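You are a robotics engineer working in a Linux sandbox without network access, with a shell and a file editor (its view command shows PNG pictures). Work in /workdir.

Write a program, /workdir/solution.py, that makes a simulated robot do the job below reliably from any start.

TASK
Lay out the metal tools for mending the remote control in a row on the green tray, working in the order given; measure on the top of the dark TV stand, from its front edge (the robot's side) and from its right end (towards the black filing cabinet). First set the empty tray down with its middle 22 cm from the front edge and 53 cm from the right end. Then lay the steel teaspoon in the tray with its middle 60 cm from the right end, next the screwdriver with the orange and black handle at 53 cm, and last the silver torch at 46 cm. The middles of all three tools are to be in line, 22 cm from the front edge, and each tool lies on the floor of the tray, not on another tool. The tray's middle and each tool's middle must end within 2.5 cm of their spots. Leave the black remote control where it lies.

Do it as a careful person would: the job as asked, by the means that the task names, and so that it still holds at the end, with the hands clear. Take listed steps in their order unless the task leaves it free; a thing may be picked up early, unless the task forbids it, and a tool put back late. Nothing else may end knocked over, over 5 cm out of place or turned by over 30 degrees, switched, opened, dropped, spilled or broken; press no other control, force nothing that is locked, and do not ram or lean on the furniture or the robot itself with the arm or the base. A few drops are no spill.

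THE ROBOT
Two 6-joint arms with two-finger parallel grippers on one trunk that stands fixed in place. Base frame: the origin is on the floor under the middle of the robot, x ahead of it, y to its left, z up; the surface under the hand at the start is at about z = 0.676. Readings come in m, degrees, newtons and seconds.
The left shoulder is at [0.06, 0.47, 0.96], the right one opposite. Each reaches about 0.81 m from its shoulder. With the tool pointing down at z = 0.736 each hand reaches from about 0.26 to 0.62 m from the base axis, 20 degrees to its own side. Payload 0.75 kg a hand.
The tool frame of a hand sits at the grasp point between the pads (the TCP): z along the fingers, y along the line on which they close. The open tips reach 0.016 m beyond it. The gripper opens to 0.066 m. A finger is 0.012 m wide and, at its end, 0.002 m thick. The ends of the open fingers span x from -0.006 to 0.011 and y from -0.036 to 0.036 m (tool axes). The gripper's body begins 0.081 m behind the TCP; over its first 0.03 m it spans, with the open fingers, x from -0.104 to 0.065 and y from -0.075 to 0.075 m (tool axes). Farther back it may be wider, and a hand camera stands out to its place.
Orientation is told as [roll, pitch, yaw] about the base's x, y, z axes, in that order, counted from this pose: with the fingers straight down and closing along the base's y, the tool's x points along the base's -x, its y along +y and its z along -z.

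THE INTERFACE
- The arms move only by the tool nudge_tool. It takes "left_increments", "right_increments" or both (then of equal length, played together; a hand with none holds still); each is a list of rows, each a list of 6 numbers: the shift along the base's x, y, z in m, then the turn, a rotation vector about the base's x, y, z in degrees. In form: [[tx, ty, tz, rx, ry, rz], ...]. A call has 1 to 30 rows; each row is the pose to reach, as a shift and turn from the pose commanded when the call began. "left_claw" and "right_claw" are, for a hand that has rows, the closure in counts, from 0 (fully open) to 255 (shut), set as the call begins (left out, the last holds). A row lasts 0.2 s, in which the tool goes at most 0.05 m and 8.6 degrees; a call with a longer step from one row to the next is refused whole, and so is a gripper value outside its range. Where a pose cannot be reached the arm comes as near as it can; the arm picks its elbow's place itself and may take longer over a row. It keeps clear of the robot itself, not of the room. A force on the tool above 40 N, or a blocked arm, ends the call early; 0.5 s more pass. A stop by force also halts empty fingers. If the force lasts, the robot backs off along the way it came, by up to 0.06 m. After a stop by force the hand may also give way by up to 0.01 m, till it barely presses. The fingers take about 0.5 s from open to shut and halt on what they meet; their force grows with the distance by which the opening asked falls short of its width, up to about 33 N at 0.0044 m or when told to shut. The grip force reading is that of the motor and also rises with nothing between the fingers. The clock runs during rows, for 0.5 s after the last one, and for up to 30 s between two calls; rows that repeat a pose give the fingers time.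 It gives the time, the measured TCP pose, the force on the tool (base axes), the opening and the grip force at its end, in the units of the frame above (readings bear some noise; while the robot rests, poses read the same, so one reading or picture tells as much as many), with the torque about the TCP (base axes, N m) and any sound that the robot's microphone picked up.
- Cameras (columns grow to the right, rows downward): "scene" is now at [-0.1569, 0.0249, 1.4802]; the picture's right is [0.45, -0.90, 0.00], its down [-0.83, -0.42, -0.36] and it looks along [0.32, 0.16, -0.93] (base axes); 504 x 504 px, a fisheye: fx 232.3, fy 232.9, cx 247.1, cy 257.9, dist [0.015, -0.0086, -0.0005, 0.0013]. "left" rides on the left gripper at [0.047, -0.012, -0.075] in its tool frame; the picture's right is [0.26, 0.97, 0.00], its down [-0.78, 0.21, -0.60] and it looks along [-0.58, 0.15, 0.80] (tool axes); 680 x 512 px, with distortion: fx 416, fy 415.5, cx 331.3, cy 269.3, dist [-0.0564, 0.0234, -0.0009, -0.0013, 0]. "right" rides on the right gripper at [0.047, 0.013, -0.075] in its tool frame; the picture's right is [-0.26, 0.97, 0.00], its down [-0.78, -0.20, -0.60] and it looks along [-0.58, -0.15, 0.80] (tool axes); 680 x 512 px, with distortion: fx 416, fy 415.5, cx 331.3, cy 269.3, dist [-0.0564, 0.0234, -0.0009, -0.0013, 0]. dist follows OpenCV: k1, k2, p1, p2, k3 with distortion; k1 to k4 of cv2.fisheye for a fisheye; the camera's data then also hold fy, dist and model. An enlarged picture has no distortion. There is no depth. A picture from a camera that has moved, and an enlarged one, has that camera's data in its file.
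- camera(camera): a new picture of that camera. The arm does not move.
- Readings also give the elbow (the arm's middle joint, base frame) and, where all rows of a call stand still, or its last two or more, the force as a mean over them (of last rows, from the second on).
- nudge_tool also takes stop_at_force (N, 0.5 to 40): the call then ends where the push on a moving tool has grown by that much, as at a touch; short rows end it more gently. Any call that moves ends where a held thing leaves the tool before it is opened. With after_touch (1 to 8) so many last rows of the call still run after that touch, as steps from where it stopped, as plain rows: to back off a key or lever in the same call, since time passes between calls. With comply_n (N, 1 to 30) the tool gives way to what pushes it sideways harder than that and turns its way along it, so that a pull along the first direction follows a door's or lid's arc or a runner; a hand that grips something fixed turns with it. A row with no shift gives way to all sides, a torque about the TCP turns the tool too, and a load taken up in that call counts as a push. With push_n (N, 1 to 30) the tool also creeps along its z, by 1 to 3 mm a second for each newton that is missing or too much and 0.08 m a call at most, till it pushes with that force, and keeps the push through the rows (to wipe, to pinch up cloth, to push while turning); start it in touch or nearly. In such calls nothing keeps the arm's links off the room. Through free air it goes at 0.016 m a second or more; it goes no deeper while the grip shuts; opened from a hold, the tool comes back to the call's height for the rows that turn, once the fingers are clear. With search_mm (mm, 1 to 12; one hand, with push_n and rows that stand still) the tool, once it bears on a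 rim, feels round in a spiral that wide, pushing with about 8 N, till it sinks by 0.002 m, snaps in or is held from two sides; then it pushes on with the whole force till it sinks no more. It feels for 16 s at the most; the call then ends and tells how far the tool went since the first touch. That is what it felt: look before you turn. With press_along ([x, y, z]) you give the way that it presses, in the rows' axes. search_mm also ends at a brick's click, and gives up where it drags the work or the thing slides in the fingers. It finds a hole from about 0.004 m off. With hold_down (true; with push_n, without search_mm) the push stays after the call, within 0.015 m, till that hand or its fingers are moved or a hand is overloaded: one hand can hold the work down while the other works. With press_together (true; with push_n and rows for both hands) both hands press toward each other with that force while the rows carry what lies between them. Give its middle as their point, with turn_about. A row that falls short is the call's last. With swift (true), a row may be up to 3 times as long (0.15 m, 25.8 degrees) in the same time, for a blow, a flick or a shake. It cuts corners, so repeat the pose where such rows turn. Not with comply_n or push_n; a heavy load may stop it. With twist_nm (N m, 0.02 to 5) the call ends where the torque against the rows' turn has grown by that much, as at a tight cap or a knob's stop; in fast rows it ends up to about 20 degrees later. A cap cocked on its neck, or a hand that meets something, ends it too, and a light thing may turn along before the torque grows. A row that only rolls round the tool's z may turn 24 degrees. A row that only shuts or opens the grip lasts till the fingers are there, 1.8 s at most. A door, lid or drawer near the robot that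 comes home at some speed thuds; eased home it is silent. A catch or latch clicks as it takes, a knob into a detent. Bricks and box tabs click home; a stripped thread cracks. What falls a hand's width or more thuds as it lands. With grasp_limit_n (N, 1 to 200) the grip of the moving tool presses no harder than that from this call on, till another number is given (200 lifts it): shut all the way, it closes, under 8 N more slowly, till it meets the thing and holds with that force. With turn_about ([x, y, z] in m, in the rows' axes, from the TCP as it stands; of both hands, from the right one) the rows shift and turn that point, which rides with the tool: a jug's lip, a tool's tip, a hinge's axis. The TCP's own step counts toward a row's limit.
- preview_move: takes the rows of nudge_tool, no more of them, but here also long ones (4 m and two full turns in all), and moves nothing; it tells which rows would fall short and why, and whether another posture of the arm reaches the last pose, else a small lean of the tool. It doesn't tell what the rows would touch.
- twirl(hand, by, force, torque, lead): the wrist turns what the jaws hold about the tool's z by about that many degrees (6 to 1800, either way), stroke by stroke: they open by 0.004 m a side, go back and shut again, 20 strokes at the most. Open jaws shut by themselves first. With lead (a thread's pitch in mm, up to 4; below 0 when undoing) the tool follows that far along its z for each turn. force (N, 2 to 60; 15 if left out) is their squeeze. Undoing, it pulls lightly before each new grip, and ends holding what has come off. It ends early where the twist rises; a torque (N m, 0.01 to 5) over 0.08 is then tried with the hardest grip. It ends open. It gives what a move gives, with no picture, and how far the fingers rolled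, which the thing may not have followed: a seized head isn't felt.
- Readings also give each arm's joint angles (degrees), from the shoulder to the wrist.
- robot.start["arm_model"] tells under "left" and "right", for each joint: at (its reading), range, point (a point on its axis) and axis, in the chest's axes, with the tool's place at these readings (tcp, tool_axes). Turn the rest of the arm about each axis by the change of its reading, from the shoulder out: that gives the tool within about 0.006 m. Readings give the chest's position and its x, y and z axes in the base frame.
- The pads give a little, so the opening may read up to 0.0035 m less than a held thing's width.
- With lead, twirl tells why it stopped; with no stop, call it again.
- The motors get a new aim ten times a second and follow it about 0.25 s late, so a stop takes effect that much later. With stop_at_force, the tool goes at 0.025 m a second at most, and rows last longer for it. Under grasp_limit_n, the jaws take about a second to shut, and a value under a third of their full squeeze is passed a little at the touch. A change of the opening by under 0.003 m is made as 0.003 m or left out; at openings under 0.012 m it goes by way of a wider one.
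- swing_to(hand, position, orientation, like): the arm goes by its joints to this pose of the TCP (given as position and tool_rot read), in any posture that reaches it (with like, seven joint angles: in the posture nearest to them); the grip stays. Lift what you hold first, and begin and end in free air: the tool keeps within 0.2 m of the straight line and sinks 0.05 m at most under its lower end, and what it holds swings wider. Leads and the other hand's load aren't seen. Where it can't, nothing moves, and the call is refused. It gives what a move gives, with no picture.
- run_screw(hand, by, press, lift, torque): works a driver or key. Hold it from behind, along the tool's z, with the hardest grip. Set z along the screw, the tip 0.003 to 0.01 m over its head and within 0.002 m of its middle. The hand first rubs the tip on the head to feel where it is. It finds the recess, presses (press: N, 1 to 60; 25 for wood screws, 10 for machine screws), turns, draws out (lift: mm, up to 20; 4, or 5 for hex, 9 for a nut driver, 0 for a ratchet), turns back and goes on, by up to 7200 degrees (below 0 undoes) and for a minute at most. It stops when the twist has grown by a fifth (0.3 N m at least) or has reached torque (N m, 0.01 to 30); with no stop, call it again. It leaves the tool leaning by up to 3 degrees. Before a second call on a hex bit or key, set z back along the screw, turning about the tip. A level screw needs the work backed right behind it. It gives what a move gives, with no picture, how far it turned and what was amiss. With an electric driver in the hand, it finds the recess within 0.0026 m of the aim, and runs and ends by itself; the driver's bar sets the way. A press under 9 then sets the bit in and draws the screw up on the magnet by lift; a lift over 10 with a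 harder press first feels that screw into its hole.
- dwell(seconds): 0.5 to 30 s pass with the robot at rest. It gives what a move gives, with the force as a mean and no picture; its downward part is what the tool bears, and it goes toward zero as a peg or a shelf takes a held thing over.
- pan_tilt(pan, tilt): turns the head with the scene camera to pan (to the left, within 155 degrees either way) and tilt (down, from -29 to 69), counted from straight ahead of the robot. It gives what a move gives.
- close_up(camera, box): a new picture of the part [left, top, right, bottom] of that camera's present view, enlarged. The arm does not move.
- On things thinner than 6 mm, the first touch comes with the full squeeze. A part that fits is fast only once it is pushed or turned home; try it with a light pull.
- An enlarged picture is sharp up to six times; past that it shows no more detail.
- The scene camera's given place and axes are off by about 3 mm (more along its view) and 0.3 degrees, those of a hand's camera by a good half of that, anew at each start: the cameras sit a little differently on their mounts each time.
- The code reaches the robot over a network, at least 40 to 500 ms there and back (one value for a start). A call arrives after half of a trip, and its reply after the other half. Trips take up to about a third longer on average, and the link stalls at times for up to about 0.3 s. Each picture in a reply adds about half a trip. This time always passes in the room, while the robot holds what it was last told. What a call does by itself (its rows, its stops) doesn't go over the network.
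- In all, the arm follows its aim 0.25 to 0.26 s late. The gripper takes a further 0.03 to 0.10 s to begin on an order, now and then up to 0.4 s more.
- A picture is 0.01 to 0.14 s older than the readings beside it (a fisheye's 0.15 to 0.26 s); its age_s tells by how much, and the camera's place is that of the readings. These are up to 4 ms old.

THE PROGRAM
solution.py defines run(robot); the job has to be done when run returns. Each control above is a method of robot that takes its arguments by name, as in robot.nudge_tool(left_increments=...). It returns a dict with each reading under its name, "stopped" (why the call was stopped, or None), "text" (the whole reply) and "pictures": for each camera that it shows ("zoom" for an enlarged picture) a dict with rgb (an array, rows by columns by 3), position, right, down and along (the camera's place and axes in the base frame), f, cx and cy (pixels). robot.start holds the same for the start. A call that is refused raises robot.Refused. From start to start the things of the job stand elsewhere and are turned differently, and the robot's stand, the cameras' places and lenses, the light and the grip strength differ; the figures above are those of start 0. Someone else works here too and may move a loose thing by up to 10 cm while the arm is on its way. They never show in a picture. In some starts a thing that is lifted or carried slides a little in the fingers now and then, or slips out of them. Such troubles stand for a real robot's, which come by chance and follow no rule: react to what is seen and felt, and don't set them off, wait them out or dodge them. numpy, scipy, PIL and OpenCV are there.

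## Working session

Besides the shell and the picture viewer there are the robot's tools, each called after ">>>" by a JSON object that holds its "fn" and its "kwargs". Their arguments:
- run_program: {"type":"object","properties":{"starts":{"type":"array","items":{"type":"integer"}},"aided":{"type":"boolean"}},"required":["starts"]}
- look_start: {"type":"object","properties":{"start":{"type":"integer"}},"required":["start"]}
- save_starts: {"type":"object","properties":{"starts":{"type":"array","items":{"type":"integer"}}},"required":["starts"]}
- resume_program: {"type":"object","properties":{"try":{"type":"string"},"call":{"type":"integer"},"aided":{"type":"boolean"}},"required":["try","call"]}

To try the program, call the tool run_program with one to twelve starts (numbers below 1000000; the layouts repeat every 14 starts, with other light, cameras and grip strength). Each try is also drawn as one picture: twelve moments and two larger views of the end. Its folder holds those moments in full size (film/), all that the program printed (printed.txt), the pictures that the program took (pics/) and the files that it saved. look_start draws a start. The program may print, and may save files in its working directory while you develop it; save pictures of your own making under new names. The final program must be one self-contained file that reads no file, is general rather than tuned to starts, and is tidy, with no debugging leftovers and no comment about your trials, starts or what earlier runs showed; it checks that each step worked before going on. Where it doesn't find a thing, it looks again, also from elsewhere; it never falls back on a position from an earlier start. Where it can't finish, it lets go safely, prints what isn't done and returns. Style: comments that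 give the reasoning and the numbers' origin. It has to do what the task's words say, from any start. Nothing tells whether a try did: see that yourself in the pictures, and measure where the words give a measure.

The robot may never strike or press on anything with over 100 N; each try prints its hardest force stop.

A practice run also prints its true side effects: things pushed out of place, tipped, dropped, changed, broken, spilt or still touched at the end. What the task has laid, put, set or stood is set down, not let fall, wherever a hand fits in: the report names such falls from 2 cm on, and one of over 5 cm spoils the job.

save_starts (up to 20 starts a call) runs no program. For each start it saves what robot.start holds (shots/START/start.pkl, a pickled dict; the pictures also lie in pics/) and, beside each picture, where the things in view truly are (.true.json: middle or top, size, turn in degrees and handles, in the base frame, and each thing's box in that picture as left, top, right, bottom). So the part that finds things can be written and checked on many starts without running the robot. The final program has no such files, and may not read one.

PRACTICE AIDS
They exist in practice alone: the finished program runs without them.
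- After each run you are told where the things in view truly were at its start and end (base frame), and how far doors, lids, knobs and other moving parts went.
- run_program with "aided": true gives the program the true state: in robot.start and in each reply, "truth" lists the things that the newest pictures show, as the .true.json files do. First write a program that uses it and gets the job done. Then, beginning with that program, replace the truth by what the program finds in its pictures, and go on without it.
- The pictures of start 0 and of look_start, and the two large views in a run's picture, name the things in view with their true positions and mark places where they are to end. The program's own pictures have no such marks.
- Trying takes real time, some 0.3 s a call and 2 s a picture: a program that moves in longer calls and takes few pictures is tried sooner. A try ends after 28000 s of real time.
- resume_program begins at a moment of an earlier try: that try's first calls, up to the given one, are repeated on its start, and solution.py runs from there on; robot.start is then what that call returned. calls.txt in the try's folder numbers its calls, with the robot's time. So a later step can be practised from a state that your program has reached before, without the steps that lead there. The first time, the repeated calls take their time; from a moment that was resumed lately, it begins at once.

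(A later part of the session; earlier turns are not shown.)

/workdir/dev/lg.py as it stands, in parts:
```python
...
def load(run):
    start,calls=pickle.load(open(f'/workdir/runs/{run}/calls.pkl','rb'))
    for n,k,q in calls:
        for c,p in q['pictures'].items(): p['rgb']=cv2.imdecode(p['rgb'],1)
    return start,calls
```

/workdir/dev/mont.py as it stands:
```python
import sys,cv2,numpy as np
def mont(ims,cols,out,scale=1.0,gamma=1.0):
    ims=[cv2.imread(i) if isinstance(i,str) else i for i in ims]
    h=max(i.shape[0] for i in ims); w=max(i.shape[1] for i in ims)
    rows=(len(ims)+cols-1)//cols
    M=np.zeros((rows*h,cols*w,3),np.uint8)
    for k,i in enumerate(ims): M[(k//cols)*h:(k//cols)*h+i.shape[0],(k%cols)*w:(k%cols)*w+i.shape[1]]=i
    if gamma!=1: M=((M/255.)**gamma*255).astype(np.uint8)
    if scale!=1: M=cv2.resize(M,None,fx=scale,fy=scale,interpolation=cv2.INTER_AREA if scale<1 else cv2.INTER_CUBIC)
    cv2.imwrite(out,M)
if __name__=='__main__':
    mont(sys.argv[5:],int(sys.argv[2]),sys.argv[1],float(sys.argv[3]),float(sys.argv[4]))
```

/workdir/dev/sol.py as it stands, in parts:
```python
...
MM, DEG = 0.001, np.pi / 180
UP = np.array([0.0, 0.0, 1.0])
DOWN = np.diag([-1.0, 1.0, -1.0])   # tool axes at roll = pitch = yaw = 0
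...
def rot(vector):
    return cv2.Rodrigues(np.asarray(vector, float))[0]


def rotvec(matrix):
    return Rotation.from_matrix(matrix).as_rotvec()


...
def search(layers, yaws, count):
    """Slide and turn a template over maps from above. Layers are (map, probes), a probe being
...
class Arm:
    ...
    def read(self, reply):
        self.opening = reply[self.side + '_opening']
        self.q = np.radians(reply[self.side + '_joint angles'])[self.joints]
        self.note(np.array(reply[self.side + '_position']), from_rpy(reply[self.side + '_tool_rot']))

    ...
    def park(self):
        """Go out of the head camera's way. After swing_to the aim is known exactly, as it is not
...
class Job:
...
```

>>> {"fn": "run_program", "kwargs": {"starts": [0,1,4,5,8,10,12,13,16,21,25,20], "aided": true}}

```text
start 0: the program ran to its end; ended at 345 s after 201 calls; force stops 0; side effects: none; picture: runs/015_start0/film.png
truly, at the start (base frame, m): tent peg tray middle [0.494, 0.187, 0.696], turned 0.0 degrees; tv stand top top [0.523, 0.079, 0.676], turned -90.0 degrees; teaspoon middle [0.315, -0.016, 0.683], turned -90.0 degrees; cross screwdriver middle [0.593, -0.123, 0.691], turned 0.0 degrees; torch middle [0.476, -0.205, 0.698], turned 0.0 degrees; remote control middle [0.52, -0.301, 0.685], turned -90.0 degrees
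truly, at the end (base frame, m): tent peg tray middle [0.522, 0.101, 0.696], turned 0.0 degrees; tv stand top top [0.523, 0.079, 0.676], turned -90.0 degrees; teaspoon middle [0.526, 0.168, 0.687], turned -1.0 degrees; cross screwdriver middle [0.521, 0.104, 0.695], turned 0.0 degrees; torch middle [0.528, 0.029, 0.702], turned -1.0 degrees
left hand: tray to x 0.519, y 0.101
left hand: teaspoon to x 0.520, y 0.171
right hand: screwdriver to x 0.519, y 0.001
the screwdriver is not where it was seen
right hand: screwdriver to x 0.519, y 0.001
left hand: screwdriver to x 0.520, y 0.101
right hand: torch to x 0.339, y -0.059
left hand: torch to x 0.521, y 0.031
Done: tray 4 mm off, teaspoon 7 mm off, screwdriver 2 mm off, torch 10 mm off.

start 1: the program ran to its end; ended at 296 s after 158 calls; force stops 0; side effects: none; picture: runs/015_start1/film.png
truly, at the start (base frame, m): tent peg tray middle [0.438, 0.2, 0.696], turned 0.0 degrees; tv stand top top [0.473, -0.021, 0.676], turned -90.0 degrees; teaspoon middle [0.31, -0.227, 0.683], turned -90.0 degrees; cross screwdriver middle [0.582, -0.271, 0.691], turned 0.0 degrees; torch middle [0.449, -0.358, 0.698], turned 0.0 degrees; remote control middle [0.47, -0.51, 0.685], turned -90.0 degrees
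truly, at the end (base frame, m): tent peg tray middle [0.471, 0.001, 0.696], turned 0.0 degrees; tv stand top top [0.473, -0.021, 0.676], turned -90.0 degrees; teaspoon middle [0.47, 0.071, 0.687], turned 1.0 degrees; cross screwdriver middle [0.471, 0.0, 0.695], turned 0.0 degrees; torch middle [0.474, -0.064, 0.702], turned 180.0 degrees; remote control middle [0.47, -0.51, 0.685], turned -90.0 degrees; exercise ball middle [0.47, 0.687, 0.894], turned -90.0 degrees
left hand: tray to x 0.477, y 0.002
right hand: teaspoon to x 0.297, y -0.039
left hand: teaspoon to x 0.477, y 0.072
right hand: screwdriver to x 0.478, y 0.002
right hand: torch to x 0.478, y -0.068
Done: tray 1 mm off, teaspoon 2 mm off, screwdriver 2 mm off, torch 5 mm off.

start 4: the program ran to its end; ended at 392 s after 247 calls; force stops 1, the hardest at 40 N; side effects: none; picture: runs/015_start4/film.png
truly, at the start (base frame, m): tent peg tray middle [0.457, 0.28, 0.696], turned 0.0 degrees; tv stand top top [0.473, -0.021, 0.676], turned -90.0 degrees; teaspoon middle [0.345, -0.154, 0.683], turned -90.0 degrees; cross screwdriver middle [0.608, -0.193, 0.691], turned 0.0 degrees; torch middle [0.498, -0.325, 0.698], turned 0.0 degrees; remote control middle [0.515, -0.44, 0.685], turned -90.0 degrees
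truly, at the end (base frame, m): tent peg tray middle [0.471, 0.001, 0.696], turned 0.0 degrees; tv stand top top [0.473, -0.021, 0.676], turned -90.0 degrees; teaspoon middle [0.474, 0.072, 0.687], turned 1.0 degrees; cross screwdriver middle [0.472, 0.007, 0.695], turned 0.0 degrees; torch middle [0.47, -0.061, 0.702], turned 1.0 degrees; exercise ball middle [0.47, 0.687, 0.894], turned -90.0 degrees; remote control middle [0.515, -0.44, 0.685], turned -90.0 degrees
right hand: screwdriver to x 0.567, y -0.246
right hand: teaspoon to x 0.288, y -0.035
left hand: tray to x 0.468, y 0.004
the left arm stopped: stopped in row 5 (left hand): the force on the tool passed its limit at 40 N (the readings are from after the stop); the commanded pose is now the measured one
left hand: tray to x 0.468, y 0.004
the left arm stopped: stopped in row 9 (left hand): the held thing left the tool; the commanded pose is now the measured one
left hand: tray to x 0.468, y 0.004
left hand: teaspoon to x 0.469, y 0.074
right hand: screwdriver to x 0.468, y 0.004
right hand: torch to x 0.468, y -0.066
Done: tray 2 mm off, teaspoon 3 mm off, screwdriver 4 mm off, torch 6 mm off.

start 5: the program ran to its end; ended at 299 s after 177 calls; force stops 0; side effects: none; picture: runs/015_start5/film.png
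truly, at the start (base frame, m): tent peg tray middle [0.386, 0.122, 0.696], turned 0.0 degrees; tv stand top top [0.423, -0.021, 0.676], turned -90.0 degrees; teaspoon middle [0.274, -0.218, 0.683], turned -90.0 degrees; cross screwdriver middle [0.424, -0.229, 0.691], turned 0.0 degrees; torch middle [0.392, -0.37, 0.698], turned 0.0 degrees; remote control middle [0.42, -0.495, 0.685], turned -90.0 degrees
truly, at the end (base frame, m): tent peg tray middle [0.421, -0.001, 0.696], turned 0.0 degrees; tv stand top top [0.423, -0.021, 0.676], turned -90.0 degrees; teaspoon middle [0.419, 0.065, 0.687], turned -179.0 degrees; cross screwdriver middle [0.421, 0.005, 0.695], turned -1.0 degrees; torch middle [0.425, -0.065, 0.702], turned 179.0 degrees; exercise ball middle [0.42, 0.687, 0.894], turned -90.0 degrees; remote control middle [0.42, -0.495, 0.685], turned -90.0 degrees
left hand: tray to x 0.426, y 0.013
right hand: teaspoon to x 0.346, y -0.028
left hand: teaspoon to x 0.426, y 0.083
right hand: screwdriver to x 0.426, y 0.013
the screwdriver lies otherwise than it seemed
right hand: screwdriver to x 0.426, y 0.013
the screwdriver lies otherwise than it seemed
right hand: screwdriver to x 0.426, y 0.013
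right hand: torch to x 0.427, y -0.057
Done: tray 6 mm off, teaspoon 11 mm off, screwdriver 1 mm off, torch 2 mm off.

start 8: the program ran to its end; ended at 287 s after 158 calls; force stops 0; side effects: none; picture: runs/015_start8/film.png
truly, at the start (base frame, m): tent peg tray middle [0.504, 0.263, 0.696], turned 0.0 degrees; tv stand top top [0.523, -0.021, 0.676], turned -90.0 degrees; teaspoon middle [0.313, -0.19, 0.683], turned -90.0 degrees; cross screwdriver middle [0.57, -0.233, 0.691], turned 0.0 degrees; torch middle [0.578, -0.3, 0.698], turned 0.0 degrees; remote control middle [0.551, -0.44, 0.685], turned -90.0 degrees
truly, at the end (base frame, m): tent peg tray middle [0.522, 0.001, 0.696], turned 0.0 degrees; tv stand top top [0.523, -0.021, 0.676], turned -90.0 degrees; teaspoon middle [0.517, 0.07, 0.687], turned 0.0 degrees; cross screwdriver middle [0.52, 0.004, 0.695], turned -1.0 degrees; torch middle [0.519, -0.063, 0.702], turned 0.0 degrees; exercise ball middle [0.52, 0.687, 0.894], turned -90.0 degrees
left hand: tray to x 0.520, y -0.002
right hand: teaspoon to x 0.340, y -0.072
left hand: teaspoon to x 0.522, y 0.068
right hand: screwdriver to x 0.521, y -0.002
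right hand: torch to x 0.521, y -0.072
Done: tray 3 mm off, teaspoon 4 mm off, screwdriver 2 mm off, torch 5 mm off.

start 10: the program ran to its end; ended at 418 s after 248 calls; force stops 0; side effects: none; picture: runs/015_start10/film.png
truly, at the start (base frame, m): tent peg tray middle [0.486, 0.169, 0.696], turned 0.0 degrees; tv stand top top [0.523, 0.079, 0.676], turned -90.0 degrees; teaspoon middle [0.36, -0.238, 0.683], turned -90.0 degrees; cross screwdriver middle [0.595, -0.104, 0.691], turned 0.0 degrees; torch middle [0.504, -0.276, 0.698], turned 0.0 degrees; remote control middle [0.556, -0.34, 0.685], turned -90.0 degrees
truly, at the end (base frame, m): tent peg tray middle [0.525, 0.102, 0.696], turned 0.0 degrees; tv stand top top [0.523, 0.079, 0.676], turned -90.0 degrees; teaspoon middle [0.527, 0.17, 0.687], turned 180.0 degrees; cross screwdriver middle [0.524, 0.102, 0.695], turned -1.0 degrees; torch middle [0.527, 0.027, 0.702], turned -1.0 degrees
right hand: screwdriver to x 0.505, y -0.154
left hand: tray to x 0.526, y 0.096
right hand: teaspoon to x 0.346, y -0.003
left hand: teaspoon to x 0.528, y 0.166
right hand: screwdriver to x 0.365, y -0.093
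left hand: screwdriver to x 0.528, y 0.096
right hand: torch to x 0.346, y -0.033
left hand: torch to x 0.528, y 0.026
Done: tray 4 mm off, teaspoon 3 mm off, screwdriver 2 mm off, torch 9 mm off.

start 12: the program ran to its end; ended at 315 s after 157 calls; force stops 0; side effects: none; picture: runs/015_start12/film.png
truly, at the start (base frame, m): tent peg tray middle [0.546, 0.215, 0.696], turned 0.0 degrees; tv stand top top [0.523, -0.021, 0.676], turned -90.0 degrees; teaspoon middle [0.331, -0.195, 0.683], turned -90.0 degrees; cross screwdriver middle [0.575, -0.253, 0.691], turned 0.0 degrees; torch middle [0.568, -0.304, 0.698], turned 0.0 degrees; remote control middle [0.52, -0.395, 0.685], turned -90.0 degrees
truly, at the end (base frame, m): tent peg tray middle [0.52, 0.002, 0.696], turned -1.0 degrees; tv stand top top [0.523, -0.021, 0.676], turned -90.0 degrees; teaspoon middle [0.519, 0.072, 0.687], turned -2.0 degrees; cross screwdriver middle [0.518, 0.003, 0.695], turned -2.0 degrees; torch middle [0.516, -0.06, 0.702], turned 0.0 degrees; exercise ball middle [0.52, 0.687, 0.894], turned -90.0 degrees
left hand: tray to x 0.516, y -0.001
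right hand: teaspoon to x 0.336, y -0.071
left hand: teaspoon to x 0.517, y 0.069
right hand: screwdriver to x 0.517, y -0.001
right hand: torch to x 0.516, y -0.071
Done: tray 2 mm off, teaspoon 3 mm off, screwdriver 0 mm off, torch 6 mm off.

start 13: the program ran to its end; ended at 307 s after 168 calls; force stops 0; side effects: none; picture: runs/015_start13/film.png
truly, at the start (base frame, m): tent peg tray middle [0.489, 0.204, 0.696], turned 0.0 degrees; tv stand top top [0.523, -0.021, 0.676], turned -90.0 degrees; teaspoon middle [0.347, -0.132, 0.683], turned -90.0 degrees; cross screwdriver middle [0.637, -0.216, 0.691], turned 0.0 degrees; torch middle [0.591, -0.304, 0.698], turned 0.0 degrees; remote control middle [0.482, -0.44, 0.685], turned -90.0 degrees
truly, at the end (base frame, m): tent peg tray middle [0.525, -0.002, 0.696], turned 0.0 degrees; tv stand top top [0.523, -0.021, 0.676], turned -90.0 degrees; teaspoon middle [0.524, 0.07, 0.687], turned 1.0 degrees; cross screwdriver middle [0.519, 0.005, 0.695], turned 1.0 degrees; torch middle [0.519, -0.059, 0.702], turned 0.0 degrees; remote control middle [0.482, -0.44, 0.685], turned -90.0 degrees; exercise ball middle [0.52, 0.687, 0.894], turned -90.0 degrees
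left hand: tray to x 0.520, y -0.002
the tray lies otherwise than it seemed
left hand: tray to x 0.520, y -0.002
right hand: teaspoon to x 0.340, y -0.043
left hand: teaspoon to x 0.523, y 0.068
right hand: screwdriver to x 0.523, y -0.002
right hand: torch to x 0.523, y -0.072
Done: tray 8 mm off, teaspoon 4 mm off, screwdriver 2 mm off, torch 8 mm off.

start 16: the program ran to its end; ended at 412 s after 243 calls; force stops 0; side effects: none; picture: runs/015_start16/film.png
truly, at the start (base frame, m): tent peg tray middle [0.41, 0.28, 0.696], turned 0.0 degrees; tv stand top top [0.423, 0.029, 0.676], turned -90.0 degrees; teaspoon middle [0.296, -0.074, 0.683], turned -90.0 degrees; cross screwdriver middle [0.551, -0.157, 0.691], turned 0.0 degrees; torch middle [0.368, -0.248, 0.698], turned 0.0 degrees; remote control middle [0.42, -0.348, 0.685], turned -90.0 degrees
truly, at the end (base frame, m): tent peg tray middle [0.431, 0.058, 0.696], turned 1.0 degrees; tv stand top top [0.423, 0.029, 0.676], turned -90.0 degrees; teaspoon middle [0.431, 0.125, 0.687], turned -179.0 degrees; cross screwdriver middle [0.429, 0.048, 0.695], turned -2.0 degrees; torch middle [0.429, -0.015, 0.702], turned -179.0 degrees; remote control middle [0.42, -0.348, 0.685], turned -90.0 degrees; exercise ball middle [0.42, 0.737, 0.894], turned -90.0 degrees
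right hand: screwdriver to x 0.541, y -0.342
the right arm stopped: stopped in row 7 (right hand): the held thing left the tool; the commanded pose is now the measured one
left hand: teaspoon to x 0.583, y 0.408
left hand: tray to x 0.422, y 0.058
left hand: teaspoon to x 0.427, y 0.128
right hand: screwdriver to x 0.427, y 0.058
left hand: screwdriver to x 0.428, y 0.058
right hand: torch to x 0.429, y -0.012
right hand: torch to x 0.429, y -0.012
Done: tray 12 mm off, teaspoon 9 mm off, screwdriver 9 mm off, torch 7 mm off.

start 21: the program ran to its end; ended at 415 s after 244 calls; force stops 0; side effects: none; picture: runs/015_start21/film.png
truly, at the start (base frame, m): tent peg tray middle [0.386, 0.149, 0.696], turned 0.0 degrees; tv stand top top [0.423, 0.029, 0.676], turned -90.0 degrees; teaspoon middle [0.297, -0.138, 0.683], turned -90.0 degrees; cross screwdriver middle [0.498, -0.15, 0.691], turned 0.0 degrees; torch middle [0.469, -0.253, 0.698], turned 0.0 degrees; remote control middle [0.42, -0.334, 0.685], turned -90.0 degrees
truly, at the end (base frame, m): tent peg tray middle [0.425, 0.053, 0.696], turned 0.0 degrees; tv stand top top [0.423, 0.029, 0.676], turned -90.0 degrees; teaspoon middle [0.426, 0.123, 0.687], turned 2.0 degrees; cross screwdriver middle [0.424, 0.054, 0.695], turned -3.0 degrees; torch middle [0.43, -0.012, 0.702], turned 180.0 degrees; remote control middle [0.42, -0.334, 0.685], turned -90.0 degrees; exercise ball middle [0.42, 0.737, 0.894], turned -90.0 degrees
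right hand: screwdriver to x 0.522, y -0.165
the screwdriver lies otherwise than it seemed
right hand: screwdriver to x 0.522, y -0.165
the screwdriver lies otherwise than it seemed
right hand: screwdriver to x 0.522, y -0.165
left hand: teaspoon to x 0.423, y 0.375
the left arm stopped: stopped in row 13 (left hand): the held thing left the tool; the commanded pose is now the measured one
left hand: tray to x 0.423, y 0.055
right hand: teaspoon to x 0.362, y -0.015
left hand: teaspoon to x 0.424, y 0.125
right hand: screwdriver to x 0.424, y 0.055
right hand: torch to x 0.425, y -0.015
the right arm stopped: stopped in row 7 (right hand): the held thing left the tool; the commanded pose is now the measured one
right hand: torch to x 0.425, y -0.015
Done: tray 5 mm off, teaspoon 5 mm off, screwdriver 6 mm off, torch 10 mm off.

start 25: the program ran to its end; ended at 144 s after 85 calls; force stops 0; side effects: none; picture: runs/015_start25/film.png
truly, at the start (base frame, m): tent peg tray middle [0.392, 0.264, 0.696], turned 0.0 degrees; tv stand top top [0.423, -0.021, 0.676], turned -90.0 degrees; teaspoon middle [0.295, -0.104, 0.683], turned -90.0 degrees; cross screwdriver middle [0.538, -0.201, 0.691], turned 0.0 degrees; torch middle [0.443, -0.323, 0.698], turned 0.0 degrees; remote control middle [0.42, -0.388, 0.685], turned -90.0 degrees
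truly, at the end (base frame, m): tent peg tray middle [0.392, 0.264, 0.696], turned 0.0 degrees; tv stand top top [0.423, -0.021, 0.676], turned -90.0 degrees; teaspoon middle [0.576, 0.361, 0.683], turned 91.0 degrees; cross screwdriver middle [0.516, -0.244, 0.691], turned 0.0 degrees; torch middle [0.443, -0.323, 0.698], turned 0.0 degrees; exercise ball middle [0.42, 0.687, 0.894], turned -90.0 degrees; remote control middle [0.42, -0.388, 0.685], turned -90.0 degrees
right hand: screwdriver to x 0.509, y -0.240
left hand: teaspoon to x 0.571, y 0.360
no way is found to bring the tray to its spot
no way is found to bring the tray to its spot
no way is found to bring the tray to its spot
Not done: the tray is not laid on its spot, the teaspoon is not laid on its spot, the screwdriver is not laid on its spot, the torch is not laid on its spot.

start 20: the program ran to its end; ended at 347 s after 193 calls; force stops 0; side effects: none; picture: runs/015_start20/film.png
truly, at the start (base frame, m): tent peg tray middle [0.486, 0.299, 0.696], turned 0.0 degrees; tv stand top top [0.523, 0.029, 0.676], turned -90.0 degrees; teaspoon middle [0.398, -0.197, 0.683], turned -90.0 degrees; cross screwdriver middle [0.666, -0.148, 0.691], turned 0.0 degrees; torch middle [0.576, -0.242, 0.698], turned 0.0 degrees; remote control middle [0.52, -0.365, 0.685], turned -90.0 degrees
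truly, at the end (base frame, m): tent peg tray middle [0.52, 0.046, 0.696], turned 0.0 degrees; tv stand top top [0.523, 0.029, 0.676], turned -90.0 degrees; teaspoon middle [0.522, 0.115, 0.687], turned 0.0 degrees; cross screwdriver middle [0.521, 0.059, 0.695], turned -1.0 degrees; torch middle [0.522, -0.012, 0.702], turned 0.0 degrees
right hand: screwdriver to x 0.362, y -0.355
left hand: tray to x 0.522, y 0.045
right hand: teaspoon to x 0.342, y -0.025
left hand: teaspoon to x 0.521, y 0.115
right hand: screwdriver to x 0.522, y 0.045
right hand: torch to x 0.522, y -0.025
Done: tray 3 mm off, teaspoon 4 mm off, screwdriver 10 mm off, torch 9 mm off.
```

```bash
cd /workdir && grep "SURVEY\|PLAN" runs/015_start25/dev.txt | cut -c1-230; echo; awk '/^\[ *(7[5-9]|8[0-9]|9[0-9]|10[0-9]|11[0-9]|12[0-9]) /' runs/015_start4/dev.txt | cut -c1-200; echo; grep "SURVEY\|PLAN\|held" runs/015_start16/dev.txt | cut -c1-230
```

```text
[ 10    10] SURVEY 1 6.0s goal [409  10] tray [386 265] 180 e[-6  1] | scre [ 528 -197] -0 e[-10   4] | torc [ 433 -318] 0 e[-10   5] | teas [ 287 -101] -90 e[-8  3] | remo [ 408 -380] 0 e[-12   8]
[ 10    10] PLAN r:scre c6 g0+p-10 r0,0 ->0.509,-0.240,-0 1.6s unsettled []
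[ 42    62] SURVEY 10 5.9s goal [409  10] tray [386 265] 180 e[-6  1] | scre [ 506 -239] -0 e[-10   5] | torc [ 433 -318] 0 e[-10   5] | teas [ 287 -101] -90 e[-8  3] | remo [ 408 -380] 0 e[-12   8]
[ 42    62] PLAN l:teas c12 g0+p-20 r0,0 ->0.571,0.360,90 1.8s unsettled []
[ 76   123] SURVEY 19 5.3s goal [409  10] tray [386 265] 180 e[-6  1] | scre [ 506 -239] -0 e[-10   5] | torc [ 433 -318] 0 e[-10   5] | teas [566 360] 91 e[-10  -1] TILT5 z0.683 | remo [ 408 -380] 0 e[-12   8]
[ 76   123] PLAN None 0.0s unsettled []
[ 79   123] SURVEY 20 5.3s goal [410  10] tray [386 265] 180 e[-6  1] | scre [ 506 -239] -0 e[-10   5] | torc [ 433 -318] 0 e[-10   5] | teas [566 360] 91 e[-10  -1] TILT5 z0.683 | remo [ 408 -380] 0 e[-12   8]
[ 79   123] PLAN None 0.0s unsettled []
[ 82   123] SURVEY 21 5.2s goal [410  10] tray [386 265] 180 e[-6  1] | scre [ 506 -239] -0 e[-10   5] | torc [ 433 -318] 0 e[-10   5] | teas [566 360] 91 e[-10  -1] TILT5 z0.683 | remo [ 408 -380] 0 e[-12   8]
[ 82   123] PLAN None 0.0s unsettled []
[ 85   123] SURVEY 22 5.5s goal [410  10] tray [386 265] 180 e[-6  1] | scre [ 506 -239] -0 e[-10   5] | torc [ 433 -318] 0 e[-10   5] | teas [566 360] 91 e[-10  -1] TILT5 z0.683 | remo [ 408 -380] 0 e[-12   8]

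[ 75   122]   move l [400 250 220] miss [ 0.7  1.7 -0.8] F [-13.6, 9.3, 0.0] op 66.0
[ 76   122]   cal 18 dp [ 0.2  4.  -2.4] {'st': 0.86, 'tray': 0.93}
[ 77   126]   move l [400 200 220] miss [ 0.4 -1.9  1.5] F [-12.6, 11.7, -2.3] op 66.0
[ 78   126]   cal 19 dp [ 0.1 -0.3  0.6] {'st': 0.72, 'tray': 0.95, 'scre': 0.88, 'torc': 0.73}
[ 79   128]   move l [333 303 155] miss [-0.6 -0.7 -2.2] F [13.1, -7.8, -5.7] op 66.0
[ 80   128]   cal 20 dp [1.  0.2 0.7] {'st': 0.66, 'tray': 0.93, 'scre': 0.74, 'torc': 0.51, 'teas': 0.77}
[ 80   128]   sight [455.8 282.6] 179.7 pitch 0 was [456.7 282.7] truth [457. 280. 696.] 0.0 0
[ 81   130]   move l [332 292  95] miss [ 0.2 -1.1  2. ] F [-8.7, 6.0, 6.4] op 66.0
[ 82   130]   cal 21 dp [-0.2  0.2  0.4] {'st': 0.76, 'tray': 0.92, 'scre': 0.54, 'teas': 0.74}
[ 82   130]   sight [455.6 282.6] 179.7 pitch 0 was [455.8 282.6] truth [457. 280. 696.] 0.0 0
[ 83   132]   grip 31.0 -> 31.0 0.0
[ 84   133]   move l [332 287  65] miss [-1.3  0.6  1.6] F [-8.7, 5.1, 7.7] op 31.0
[ 85   134]   move l [332 287  65] miss [1.2 0.8 0.8] F [9.2, -6.7, -12.2] op 31.0
[ 86   134]   cal 22 dp [-0.2  0.1 -0. ] {'tray': 0.9}
[ 86   134]   sight [455.7 282.4] 179.7 pitch 0 was [455.6 282.6] truth [457. 280. 696.] 0.0 0
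[ 87   136]   move l [332 283  43] miss [-1.5  1.3 -1.3] F [-7.2, 5.2, 7.8] op 31.0
[ 88   136]   cal 23 dp [-0.1  0.1  0.2] {'tray': 0.89}
[ 88   136]   sight [455.6 282.5] 179.7 pitch 0 was [455.7 282.4] truth [457. 280. 696.] 0.0 0
[ 89   138]   move l [332 280  25] miss [-0.2 -0.  -1.3] F [-8.3, 5.9, 9.6] op 31.0
[ 90   140]   grip 0.0 -> 2.5 32.8
[ 91   142]   move l [333 279  66] miss [ 3.9 -2.   1.7] F [9.6, -7.1, -15.2] op 2.5
[ 92   145]   move l [345   2  65] miss [-0.4 -2.  -2.7] F [-12.5, 19.8, 3.4] op 2.5
[ 93   146]   move l [345   2  65] miss [0.3 0.5 0.2] F [-11.7, 20.4, 2.2] op 2.5
[ 94   148]   move l [345   2  43] miss [ 0.3  1.7 -2.3] F [-10.2, 17.1, 5.2] op 2.5
[ 95   150]   move l [345   2  22] miss [ -5.    7.5 -15.5] F [-9.4, 12.5, 16.6] op 2.5
[ 96   151]   move l [350  -6  65] miss [ 2.7 -3.9  4.8] F [12.9, -20.6, -13.3] op 2.5
[ 97   155]   move l [332 280  65] miss [-1.7  2.2 -0.7] F [11.2, -8.2, -13.7] op 2.5
[ 98   156]   move l [332 280  65] miss [-1.3  1.1 -0.4] F [10.2, -7.4, -11.4] op 2.5
[ 99   157]   move l [332 280  43] miss [-2.   0.6 -1.2] F [-10.7, 8.1, 20.8] op 2.5
[100   159] STOP stopped in row 5 (left hand): the force on the tool passed its limit a [[0.3387, 0.2699, 0.7187], [0.2596, -0.4399, 1.0473]]
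[101   160]   move l [340 275  37] miss [-4.   1.1 -5.8] F [-11.5, 5.8, 11.3] op 2.5
[102   162]   move l [340 275  31] miss [ -8.7   4.7 -11.3] F [-4.8, 4.9, 25.1] op 2.7
[103   164]   grip 13.0 -> 12.7 0.0
[104   166]   move l [347 277  75] miss [-4.6  2.4 -8.1] F [8.9, -6.9, -11.6] op 12.7
[105   168]   move l [347 292 155] miss [-0.9  0.9 -1.2] F [12.3, -7.5, -8.7] op 12.7
[106   172]   move l [240 380 374] miss [-2.8 -1.  -2.9] F [1.5, -2.3, -9.9] op 12.7
[107   173] >> the left arm stopped: stopped in row 5 (left hand): the force on the tool passed its limit at 40 N (the readings are from after the stop); the commanded pose is now the measured one
[110   173] SURVEY 24 5.1s goal [468   4] tray [472 275] -180 e[-1  3] | scre [ 563 -244] -1 e[-5  1] | torc [ 494 -324] 0 e[-4  1] | teas [289 -33] -90 e[-3  2] TILT5 z0.683 | remo [ 508 -433] -5 e[-
[110   173] PLAN l:tray c3 g4+p0 r0,0 ->0.468,0.004,180 0.1s unsettled ['tray']
[110   173] >> left hand: tray to x 0.468, y 0.004
[111   181]   grip 66.0 -> 66.0 0.0
[112   184]   move l [349 270 153] miss [ 0.  -0.7  1.2] F [-10.6, 7.9, 4.0] op 66.0
[113   184]   cal 25 dp [0.5 0.8 0.2] {'st': 0.75, 'tray': 0.92, 'teas': 0.82}
[113   184]   sight [471.7 274.1] -179.8 pitch 0 was [472.5 274.5] truth [473. 272. 696.] 1.0 0
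[114   186]   move l [348 270  93] miss [ 2.  -1.9  1.3] F [3.3, -1.2, 6.6] op 66.0
[115   186]   cal 26 dp [-0.2  0.2 -0.1] {'tray': 0.93, 'teas': 0.9}
[115   186]   sight [471.6 274.1] -179.8 pitch 0 was [471.7 274.1] truth [473. 272. 696.] 1.0 0
[116   188]   grip 31.0 -> 31.0 0.0
[117   189]   move l [348 270  63] miss [-0.1  1.   0.2] F [-10.8, 7.0, 7.0] op 31.0
[118   189]   cal 27 dp [-0.1  0.   0.2] {'tray': 0.92}
[118   189]   sight [471.5 274.2] -179.8 pitch 0 was [471.6 274.1] truth [473. 272. 696.] 1.0 0
[119   192]   move l [348 270  41] miss [-0.2 -0.5  1.6] F [-10.3, 5.7, 7.6] op 31.0
[120   192]   cal 28 dp [-0.  0.  0.] {'tray': 0.93}
[120   192]   sight [471.6 274.2] -179.8 pitch 0 was [471.5 274.2] truth [473. 272. 696.] 1.0 0
[121   194]   move l [348 270  23] miss [-1.1  0.9 -0.5] F [-7.8, 6.8, 7.8] op 31.0
[122   195]   grip 0.0 -> 2.5 33.4
[123   197]   move l [350 269  63] miss [ 4.2 -2.1  4.2] F [9.7, -6.6, -15.8] op 2.5
[124   200] STOP stopped in row 9 (left hand): the held thing left the tool; the comman [[0.3463, 0.0975, 0.7408], [0.2596, -0.4399, 1.0474]]
[125   201]   grip 13.0 -> 13.0 0.1
[126   202]   move l [347 104  75] miss [-2.4  2.9 -7.8] F [2.2, -2.8, -8.8] op 13.0
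[127   204]   move l [349 102 155] miss [-3.5  4.1 -6.9] F [-1.7, 1.0, -9.1] op 13.0
[128   208]   move l [240 380 374] miss [-2.8  1.6 -5.5] F [2.8, -3.0, -6.7] op 13.0
[129   209] >> the left arm stopped: stopped in row 9 (left hand): the held thing left the tool; the commanded pose is now the measured one

[ 10    10] SURVEY 1 5.8s goal [422  58] tray [413 284] -180 e[3 4] | scre [ 551 -153] -0 e[0 4] | torc [ 369 -243] 0 e[1 5] | teas [297 -70] -90 e[1 4] | remo [ 418 -340] 0 e[-2  8]
[ 10    10] PLAN r:scre c10 g0+p-20 r0,0 ->0.541,-0.342,90 1.4s unsettled []
[ 27    46] STOP stopped in row 7 (right hand): the held thing left the tool; the comma [[0.2389, 0.3801, 1.0485], [0.4984, -0.1609, 0.7623]]
[ 31    53] >> the right arm stopped: stopped in row 7 (right hand): the held thing left the tool; the commanded pose is now the measured one
[ 34    53] SURVEY 8 7.2s goal [422  58] tray [413 284] -180 e[3 4] | scre [ 545 -168] 4 e[2 8] TILT65 z0.691 | torc [ 369 -244] 0 e[1 4] | teas [297 -70] -90 e[1 4] | remo [ 418 -340] 0 e[-2  8]
[ 34    53] PLAN l:teas c10 g0+p-20 r0,0 ->0.583,0.408,90 2.0s unsettled ['scre']
[ 52    89]   held 15 agree 0.93 slide [0.3 1.3 0.6] [ 0.2 -0.  -0.3] seen [296. -70. 737.] -90.3 truth [296. -73. 743.] -90.0 2
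[ 56    97]   held 16 agree 0.93 slide [-1.   1.4  0.1] [ 0.2 -0.2 -0.3] seen [582. 408. 740.] 89.7 truth [579. 405. 745.] 90.0 2
[ 67   115] SURVEY 17 6.8s goal [422  58] tray [413 284] 180 e[3 4] | scre [ 545 -168] 4 e[2 8] TILT65 z0.691 | torc [ 369 -243] 0 e[1 5] | teas [586 407] 90 e[2 3] | remo [ 418 -340] 0 e[-2  8]
[ 67   115] PLAN l:tray c1 g4+p10 r0,0 ->0.422,0.058,180 0.1s unsettled ['scre']
[ 95   165] SURVEY 22 6.7s goal [422  58] tray [432  58] -179 e[3 4] | scre [ 545 -168] 3 e[2 8] TILT65 z0.691 | torc [ 369 -243] 0 e[1 5] | teas [586 408] 90 e[2 4] | remo [ 418 -340] 0 e[-2  8]
[ 95   165] PLAN l:teas c2 g0-p0 r0,0 ->0.427,0.128,-179 0.4s unsettled ['scre']
[110   195]   held 27 agree 0.82 slide [ 1.7 -1.4  0.2] [-0.   0.4 -0.5] seen [581. 409. 737.] 89.2 truth [580. 404. 743.] 90.0 0
[113   199]   held 28 agree 0.92 slide [ 1.8 -1.5  0.2] [-0.   0.9 -0.5] seen [426. 132. 744.] -180.0 truth [426. 127. 751.] -180.0 1
[124   215] SURVEY 29 6.2s goal [422  58] tray [432  60] 1 e[3 3] | scre [ 545 -168] 3 e[2 8] TILT65 z0.691 | torc [ 369 -244] 0 e[1 4] | teas [430 128] 180 e[1 4] TILT18 z0.687 | remo [ 418 -340] 0 e[-2  8]
[124   215] PLAN r:scre c6 g0+p-20 r0,10 ->0.427,0.058,1 0.2s unsettled ['scre']
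[140   244]   held 34 agree 0.59 slide [-0.  -1.4 -1.4] [ 0.1 -0.1 -1.1] seen [ 544. -169.  739.] 2.0 truth [ 542. -176.  755.] -1.0 63
[143   248]   held 35 agree 0.6 slide [-0.5 -0.8 -1.4] [ 0.1  0.1 -0.7] seen [424.  57. 747.] -0.3 truth [426.  51. 762.] -3.0 74
[154   265] SURVEY 36 5.0s goal [422  58] tray [433  62] -179 e[3 3] | scre [432  65] -0 e[2 7] TILT65 z0.695 | torc [ 369 -243] 0 e[1 5] | teas [431 130] 180 e[1 4] TILT18 z0.687 | remo [ 418 -340] 0 e[-2  8]
[154   265] PLAN l:scre c1 g0+p-10 r0,0 ->0.428,0.058,1 0.7s unsettled []
[168   291]   held 41 agree 0.84 slide [-1.8  1.4  1.5] [ 0.1  1.1 -0.4] seen [430.  65. 745.] -1.0 truth [430.  58. 759.] -4.0 61
[171   292]   held 42 agree 0.85 slide [-1.8  1.4  1.6] [ 0.2  0.8 -0.4] seen [426.  59. 746.] 0.1 truth [426.  52. 760.] -3.0 61
[182   308] SURVEY 43 5.8s goal [422  58] tray [434  62] -179 e[3 4] | scre [431  55] 1 e[2 7] TILT65 z0.695 | torc [ 369 -243] 0 e[1 5] | teas [432 129] 180 e[1 4] TILT18 z0.687 | remo [ 418 -340] 0 e[-2  8]
[182   308] PLAN r:torc c3 g0+p20 r0,-10 ->0.429,-0.012,-179 0.4s unsettled []
[199   337]   held 48 agree 0.85 slide [-2.5 -1.3  2.5] [0.  2.1 0.4] seen [ 370. -248.  741.] 0.5 truth [ 367. -251.  762.] 1.0 0
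[203   346]   held 49 agree 0.9 slide [-2.8 -1.   3. ] [-0.   1.8  0. ] seen [433. -11. 752.] -179.6 truth [433. -18. 774.] -179.0 11
[215   367] SURVEY 50 5.5s goal [422  58] tray [434  62] -179 e[3 4] | scre [431  55] 1 e[2 7] TILT65 z0.695 | torc [432  -9] -178 e[0 5] | teas [432 129] 180 e[1 4] TILT18 z0.687 | remo [ 418 -340] 0 e[-2  8]
[215   367] PLAN r:torc c5 g0-p-20 r10,10 ->0.429,-0.012,-179 0.7s unsettled []
[229   394]   held 55 agree 0.66 slide [2.4 1.3 0.4] [ 0.2 -0.4  0.4] seen [432. -11. 742.] -178.2 truth [432. -14. 763.] -178.0 1
[232   396]   held 56 agree 0.69 slide [2.1 1.2 0.4] [ 0.1 -0.3  0.5] seen [425. -13. 745.] -178.4 truth [424. -16. 766.] -178.0 1
[243   412] SURVEY 57 5.7s goal [422  58] tray [434  62] 1 e[3 4] | scre [431  55] 1 e[2 7] TILT65 z0.695 | torc [429 -10] -179 e[0 5] | teas [431 129] 180 e[0 4] TILT18 z0.687 | remo [ 418 -340] 0 e[-2  8]
```

```bash
cd /workdir && wc -l tmp/mc1.txt; grep False tmp/mc1.txt | cut -c1-700
```

```text
60 tmp/mc1.txt
16 2 False 4 r:scre c9 g0+p-10 r0,0 ->0.52,-0.17,0 | l:teas c10 g0+p-20 r0,0 ->0.58,0.40,90 | PUSH tray 0.348,0.333,-2 | NO PLAN tray
39 11 False 4 r:scre c6 g0+p-10 r0,0 ->0.52,-0.25,0 | l:teas c15 g0-p20 r0,0 ->0.58,0.35,90 | PUSH tray 0.349,0.330,2 | NO PLAN tray
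58 2 False 5 r:scre c9 g0+p-10 r0,0 ->0.52,-0.17,0 | SLIP teas 0.356,0.037,-136 | l:teas c8 g0+p0 r0,0 ->0.58,0.37,-90 | PUSH tray 0.379,0.373,-4 | NO PLAN tray
```

```bash
cd /workdir && cat > dev/st1.py <<'E'
import sys,glob,pickle,re,numpy as np
np.set_printoptions(linewidth=200,suppress=True,precision=1)
rows=[];tr=[]
for d in sorted(sum((glob.glob(f'/workdir/runs/{p}_*') for p in sys.argv[1:]),[])):
    L=open(d+'/dev.txt').read().splitlines()
    st,c=pickle.load(open(d+'/calls.pkl','rb')); T={t['name']:t for t in st['truth']}
    g=np.array(T['tv stand top']['top'][:2])*1000+[-5,21]
    s=[l for l in L if 'SURVEY' in l][-1]
    goal=np.array(re.search(r'goal \[ *(-?\d+) +(-?\d+)\]',s).groups(),float)
    e={m[0]:np.array(m[1:],float) for m in re.findall(r'(tray|scre|torc|teas) \[[^\]]*\] -?\d+ e\[ *(-?\d+) +(-?\d+)\]',s)}
    rows.append(np.r_[tuple(e[k]-(goal-g) for k in ('tray','teas','scre','torc'))]); 
    cur=None; out=[]
    for i,l in enumerate(L):
        if 'PLAN' in l and 'None' not in l: cur=l.split()[l.split().index('PLAN')+1]
        if 'grip' in l and cur and 'move' in L[i-1] and 'sight' not in L[i-2] and ' grip 0.0' not in l and 'move' in L[i-2] and 'cal' not in L[i-1]:
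            m=re.search(r'miss \[([^\]]*)\]',L[i-1]); out.append(cur+str(np.array(m[1].split(),float)))
    print(d.split('/')[-1],rows[-1],' '.join(out))
rows=np.array(rows); print(rows.mean(0),rows.std(0))
E
python3 dev/st1.py 014 015 | cut -c1-260
```

```text
014_start11 [-2.  2. -4.  2. -5.  2. -5.  3.] r:scre[-0.5 -0.7 -3.5] l:teas[-4.6  2.1 -6.7] l:tray[ 0.4  0.2 -2.8] l:teas[-2.8  2.8 -4.3] r:scre[-1.3 -0.9 -1.5] r:torc[ 0.1  0.5 -2.1]
014_start2 [ 0. -3. -3. -4. -2. -3. -3. -3.] r:scre[-2.1  0.7 -5.2] l:teas[-0.7  0.6 -2.2] l:tray[-1.6  1.4 -1.6] l:teas[ 0.4  0.6 -2.5] r:scre[-0.6 -3.  -4.4] r:torc[-1.6 -0.5 -2.6]
014_start3 [-1. -5. -3. -5. -4. -5.  0. -4.] l:tray[-2.7  2.7 -4.1] r:teas[-0.2  0.  -2.2] l:teas[-1.6  1.1 -3. ] r:scre[-1.1 -2.5 -4.6] r:torc[-2.6 -3.7 -3.7]
014_start6 [-1. -4. -3. -4. -1. -7.  1. -2.] r:scre[ 0.   0.4 -1.9] l:tray[-1.9  3.5 -3.5] r:teas[-1.9 -0.8 -4.2] l:teas[-1.   1.  -2.5] r:scre[-0.3 -1.5 -2.6] l:scre[-1.6  2.  -4.4] r:torc[-3.1 -3.4 -5.1]
014_start7 [-2.  0. -4. -1. -4.  1. -1. -1.] r:scre[-0.3 -0.2 -2.8] l:teas[-3.6  1.  -6.6] l:tray[-1.3  2.  -2.8] l:teas[-0.6  1.9 -3.8] r:scre[-0.7 -2.9 -4. ] r:torc[-0.9 -1.5 -4. ]
014_start9 [ 0. -4. -3. -5. -2. -5. -1. -4.] l:tray[-2.7  1.  -3.9] r:teas[-0.3 -1.5 -3.1] l:teas[-0.7  1.2 -2.5] r:scre[-1.5 -1.7 -3. ] l:scre[-1.7  1.9 -3.6] r:torc[-1.9 -1.2 -3.3]
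015_start0 [-1. -3. -2. -3. -1. -4. -1. -2.] l:tray[-0.4  2.8 -3. ] l:teas[-1.5  3.3 -3.4] r:scre[-1.9 -1.2 -2.4] l:scre[ 0.6  0.6 -4. ] r:torc[-0.7 -0.9 -2.7] l:torc[-1.2  1.1 -4.9]
015_start1 [-2. -2. -3. -2. -4. -1. -4. -2.] l:tray[-1.2  0.6 -3.5] r:teas[ 0.3 -2.1 -2. ] l:teas[-3.3  2.3 -3.9] r:scre[-1.1 -0.5 -2.9] r:torc[-0.9 -2.9 -3.3]
015_start10 [-3.  0. -5.  1. -4.  0. -1.  0.] r:scre[-1.  -0.3 -3.2] l:tray[-1.4 -0.8 -3.1] r:teas[-0.4 -2.1 -3.6] l:teas[-3.8  0.4 -3.5] r:scre[ 0.2  0.1 -1.4] l:scre[-1.   1.1 -4. ] r:torc[-0.8 -1.5 -1. ] l:torc[-2.1  1.1 -4.8]
015_start12 [ 0. -4. -2. -5.  0. -3.  1. -4.] l:tray[-1.7  2.2 -4.5] r:teas[-0.4 -2.6 -3.2] l:teas[-2.1  1.7 -2.3] r:scre[-1.2 -1.2 -3.8] r:torc[-2.2 -1.6 -3.9]
015_start13 [-1. -2. -3. -3. -1. -3.  0. -3.] l:tray[-2.1  2.6 -4.9] r:teas[ 0.  -1.7 -2.7] l:teas[-1.3  0.5 -1.9] r:scre[ 0.8 -0.5 -3.5] r:torc[-2.6 -2.4 -4.8]
015_start16 [-1. -4. -4. -4. -2. -1. -4. -3.] l:teas[-3.   2.5 -4.7] l:tray[-0.8  1.8 -3.9] l:teas[-0.9  2.1 -3.7] r:scre[-1.5 -2.4 -4.5] l:scre[-0.7  1.4 -2.5] r:torc[-2.  -3.  -1.5] r:torc[-0.2 -2.9 -6. ]
015_start20 [-2.  1. -4.  2. -4.  1. -1.  0.] r:scre[-0.4  0.6 -3. ] l:tray[-2.2  3.1 -9.3] r:teas[-0.5 -3.2 -3.5] l:teas[-2.7  2.2 -4.3] r:scre[-1.  -2.3 -3. ] r:torc[-2.3 -3.1 -6.5]
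015_start21 [-3. -2. -4. -2. -4.  2. -6. -1.] r:scre[-0.4 -1.6 -3.7] l:tray[-1.3  1.5 -2.5] r:teas[-0.5 -1.3 -1.4] l:teas[-0.7  1.7 -3.3] r:scre[-1.7 -2.3 -3.1] r:torc[-1.3 -1.9 -2.9]
015_start25 [  2.  -9.  -2. -11.  -2.  -5.  -2.  -5.] r:scre[-1.6 -0.3 -2.9] l:teas[-1.8 -0.5 -0.5]
015_start4 [-2. -3. -2. -2. -4. -3.  0. -3.] r:scre[-0.9 -0.6 -2.5] r:teas[-1.1 -0.4 -2.7] l:tray[ -8.7   4.7 -11.3] l:tray[-1.6  1.9 -5.9] l:teas[-1.5  1.5 -2.9] r:scre[-0.9 -1.4 -3.3] r:torc[-0.4 -1.6 -5.5]
015_start5 [-2. -5. -5. -6. -4. -6. -5. -5.] l:tray[-0.2  3.5 -2.6] r:teas[-2.4 -3.8 -3.6] l:teas[-2.   2.1 -4.5] r:scre[ 0.4 -0.7 -1.2] r:torc[-0.7 -0.7  0.2]
015_start8 [-1. -1. -2. -2. -2. -2. -1. -3.] l:tray[-3.1  1.9 -4. ] r:teas[-0.9 -1.2 -1.4] l:teas[-1.7  0.6 -2.6] r:scre[-0.4  0.2 -1.8] r:torc[-2.  -0.5 -3.3]
[-1.2 -2.7 -3.2 -3.  -2.8 -2.3 -1.8 -2.3] [1.2 2.5 1.  3.  1.4 2.7 2.1 1.9]
```

```bash
cd /workdir && cp solution.py tmp/keep.py && cat dev/sol.py > solution.py && cat >> solution.py <<'E'

def run(robot):
    job=Job(robot)
    for arm in job.arms: arm.park()
    arm=job.arms[0]
    for yaw in (0,90,-90):
      for y in (-0.05,0.05,0.15,0.22,0.28,0.34,0.42):
        out=[]
        for x in (0.26,0.24,0.22,0.20,0.18):
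            p0,R0=arm.aim; R=rot(yaw*DEG*UP)@DOWN
            rows=[np.r_[np.array([0.33,y,0.9])-p0,rotvec(R@R0.T)/DEG].tolist(),np.r_[np.array([0.33,y,0.70])-p0,rotvec(R@R0.T)/DEG].tolist(),np.r_[np.array([x,y,0.70])-p0,rotvec(R@R0.T)/DEG].tolist()]
            t=robot.preview_move(left_increments=rows)['text']
            if yaw==0 and y==0.05 and x in(0.26,0.18): print(t[:600])
            out.append((x,t))
        import pickle; pickle.dump(out,open(f'pv_{yaw}_{y}.pkl','wb'))
E
```

```text
(no output)
```

>>> {"fn": "run_program", "kwargs": {"starts": [11], "aided": true}}

```text
start 11: the program ran to its end; ended at 15 s after 109 calls; force stops 0; side effects: none; picture: runs/016_start11/film.png
truly, at the start (base frame, m): tent peg tray middle [0.392, 0.264, 0.696], turned 0.0 degrees; tv stand top top [0.423, -0.021, 0.676], turned -90.0 degrees; teaspoon middle [0.295, -0.104, 0.683], turned -90.0 degrees; cross screwdriver middle [0.538, -0.201, 0.691], turned 0.0 degrees; torch middle [0.443, -0.323, 0.698], turned 0.0 degrees; remote control middle [0.42, -0.388, 0.685], turned -90.0 degrees
truly, at the end (base frame, m): tent peg tray middle [0.392, 0.264, 0.696], turned 0.0 degrees; tv stand top top [0.423, -0.021, 0.676], turned -90.0 degrees; teaspoon middle [0.295, -0.104, 0.683], turned -90.0 degrees; cross screwdriver middle [0.538, -0.201, 0.691], turned 0.0 degrees; torch middle [0.443, -0.323, 0.698], turned 0.0 degrees; exercise ball middle [0.42, 0.687, 0.894], turned -90.0 degrees; remote control middle [0.42, -0.388, 0.685], turned -90.0 degrees
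every row is in reach
left hand would fall short: row 3 (row 3: the arm would meet the robot's body; short by 0.066 m and 0.0 degrees; no clear posture reaches the last pose from here)
```

```bash
cd /workdir && cp tmp/keep.py solution.py; python3 - <<'E'
import pickle,re
for yaw in (0,90,-90):
    for y in (-0.05,0.05,0.15,0.22,0.28,0.34,0.42):
        o=pickle.load(open(f'/workdir/runs/016_start11/pv_{yaw}_{y}.pkl','rb'))
        print(yaw,y,[ 'ok' if t.startswith('every') else ('B' if 'body' in t else '?')+str(re.findall(r'row (\d): [^;]*; short by ([\d.]+)',t)) for x,t in o])
E
python3 dev/mont.py tmp/m.png 2 1 1 start0/pics/000_scene.png; ls runs/016_start11/film | head -20
```

```text
0 -0.05 ['ok', 'ok', "B[('3', '0.021')]", "B[('3', '0.041')]", "B[('3', '0.062')]"]
0 0.05 ['ok', "B[('3', '0.006')]", "B[('3', '0.024')]", "B[('3', '0.043')]", "B[('3', '0.066')]"]
0 0.15 ['ok', "B[('3', '0.004')]", "B[('3', '0.023')]", "B[('3', '0.043')]", "B[('3', '0.064')]"]
0 0.22 ['ok', "B[('3', '0.004')]", "B[('3', '0.024')]", "B[('3', '0.043')]", "B[('3', '0.064')]"]
0 0.28 ['ok', "B[('3', '0.004')]", "B[('3', '0.024')]", "B[('3', '0.043')]", "B[('3', '0.064')]"]
0 0.34 ['ok', "B[('3', '0.004')]", "B[('3', '0.025')]", "B[('3', '0.043')]", "B[('3', '0.064')]"]
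0 0.42 ['ok', "B[('3', '0.004')]", "B[('3', '0.025')]", "B[('3', '0.043')]", "B[('3', '0.064')]"]
90 -0.05 ["?[('2', '0.01')]", "?[('2', '0.01')]", "?[('2', '0.01')]", "?[('2', '0.01')]", "?[('2', '0.01')]"]
90 0.05 ['ok', "B[('3', '0.011')]", "B[('3', '0.033')]", "B[('3', '0.051')]", "B[('3', '0.071')]"]
90 0.15 ['ok', "B[('3', '0.011')]", "B[('3', '0.033')]", "B[('3', '0.051')]", "B[('3', '0.071')]"]
90 0.22 ['ok', "B[('3', '0.011')]", "B[('3', '0.033')]", "B[('3', '0.051')]", "B[('3', '0.07')]"]
90 0.28 ['ok', "B[('3', '0.011')]", "B[('3', '0.033')]", "B[('3', '0.051')]", "B[('3', '0.07')]"]
90 0.34 ['ok', "B[('3', '0.011')]", "B[('3', '0.033')]", "B[('3', '0.051')]", "B[('3', '0.071')]"]
90 0.42 ['ok', "B[('3', '0.011')]", "B[('3', '0.033')]", "B[('3', '0.051')]", "B[('3', '0.07')]"]
-90 -0.05 ["?[('2', '0.01')]", "?[('2', '0.01')]", "?[('2', '0.01')]", "?[('2', '0.01')]", "?[('2', '0.01')]"]
-90 0.05 ['ok', "B[('3', '0.011')]", "B[('3', '0.033')]", "B[('3', '0.051')]", "B[('3', '0.071')]"]
-90 0.15 ['ok', "B[('3', '0.011')]", "B[('3', '0.033')]", "B[('3', '0.051')]", "B[('3', '0.071')]"]
-90 0.22 ['ok', "B[('3', '0.011')]", "B[('3', '0.033')]", "B[('3', '0.051')]", "B[('3', '0.07')]"]
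-90 0.28 ['ok', "B[('3', '0.011')]", "B[('3', '0.033')]", "B[('3', '0.051')]", "B[('3', '0.07')]"]
-90 0.34 ['ok', "B[('3', '0.011')]", "B[('3', '0.033')]", "B[('3', '0.051')]", "B[('3', '0.071')]"]
-90 0.42 ['ok', "B[('3', '0.011')]", "B[('3', '0.033')]", "B[('3', '0.051')]", "B[('3', '0.07')]"]
00_0s.png
01_0s.png
02_6s.png
03_6s.png
04_6s.png
05_6s.png
06_11s.png
07_11s.png
08_11s.png
09_11s.png
10_15s.png
11_15s.png
```

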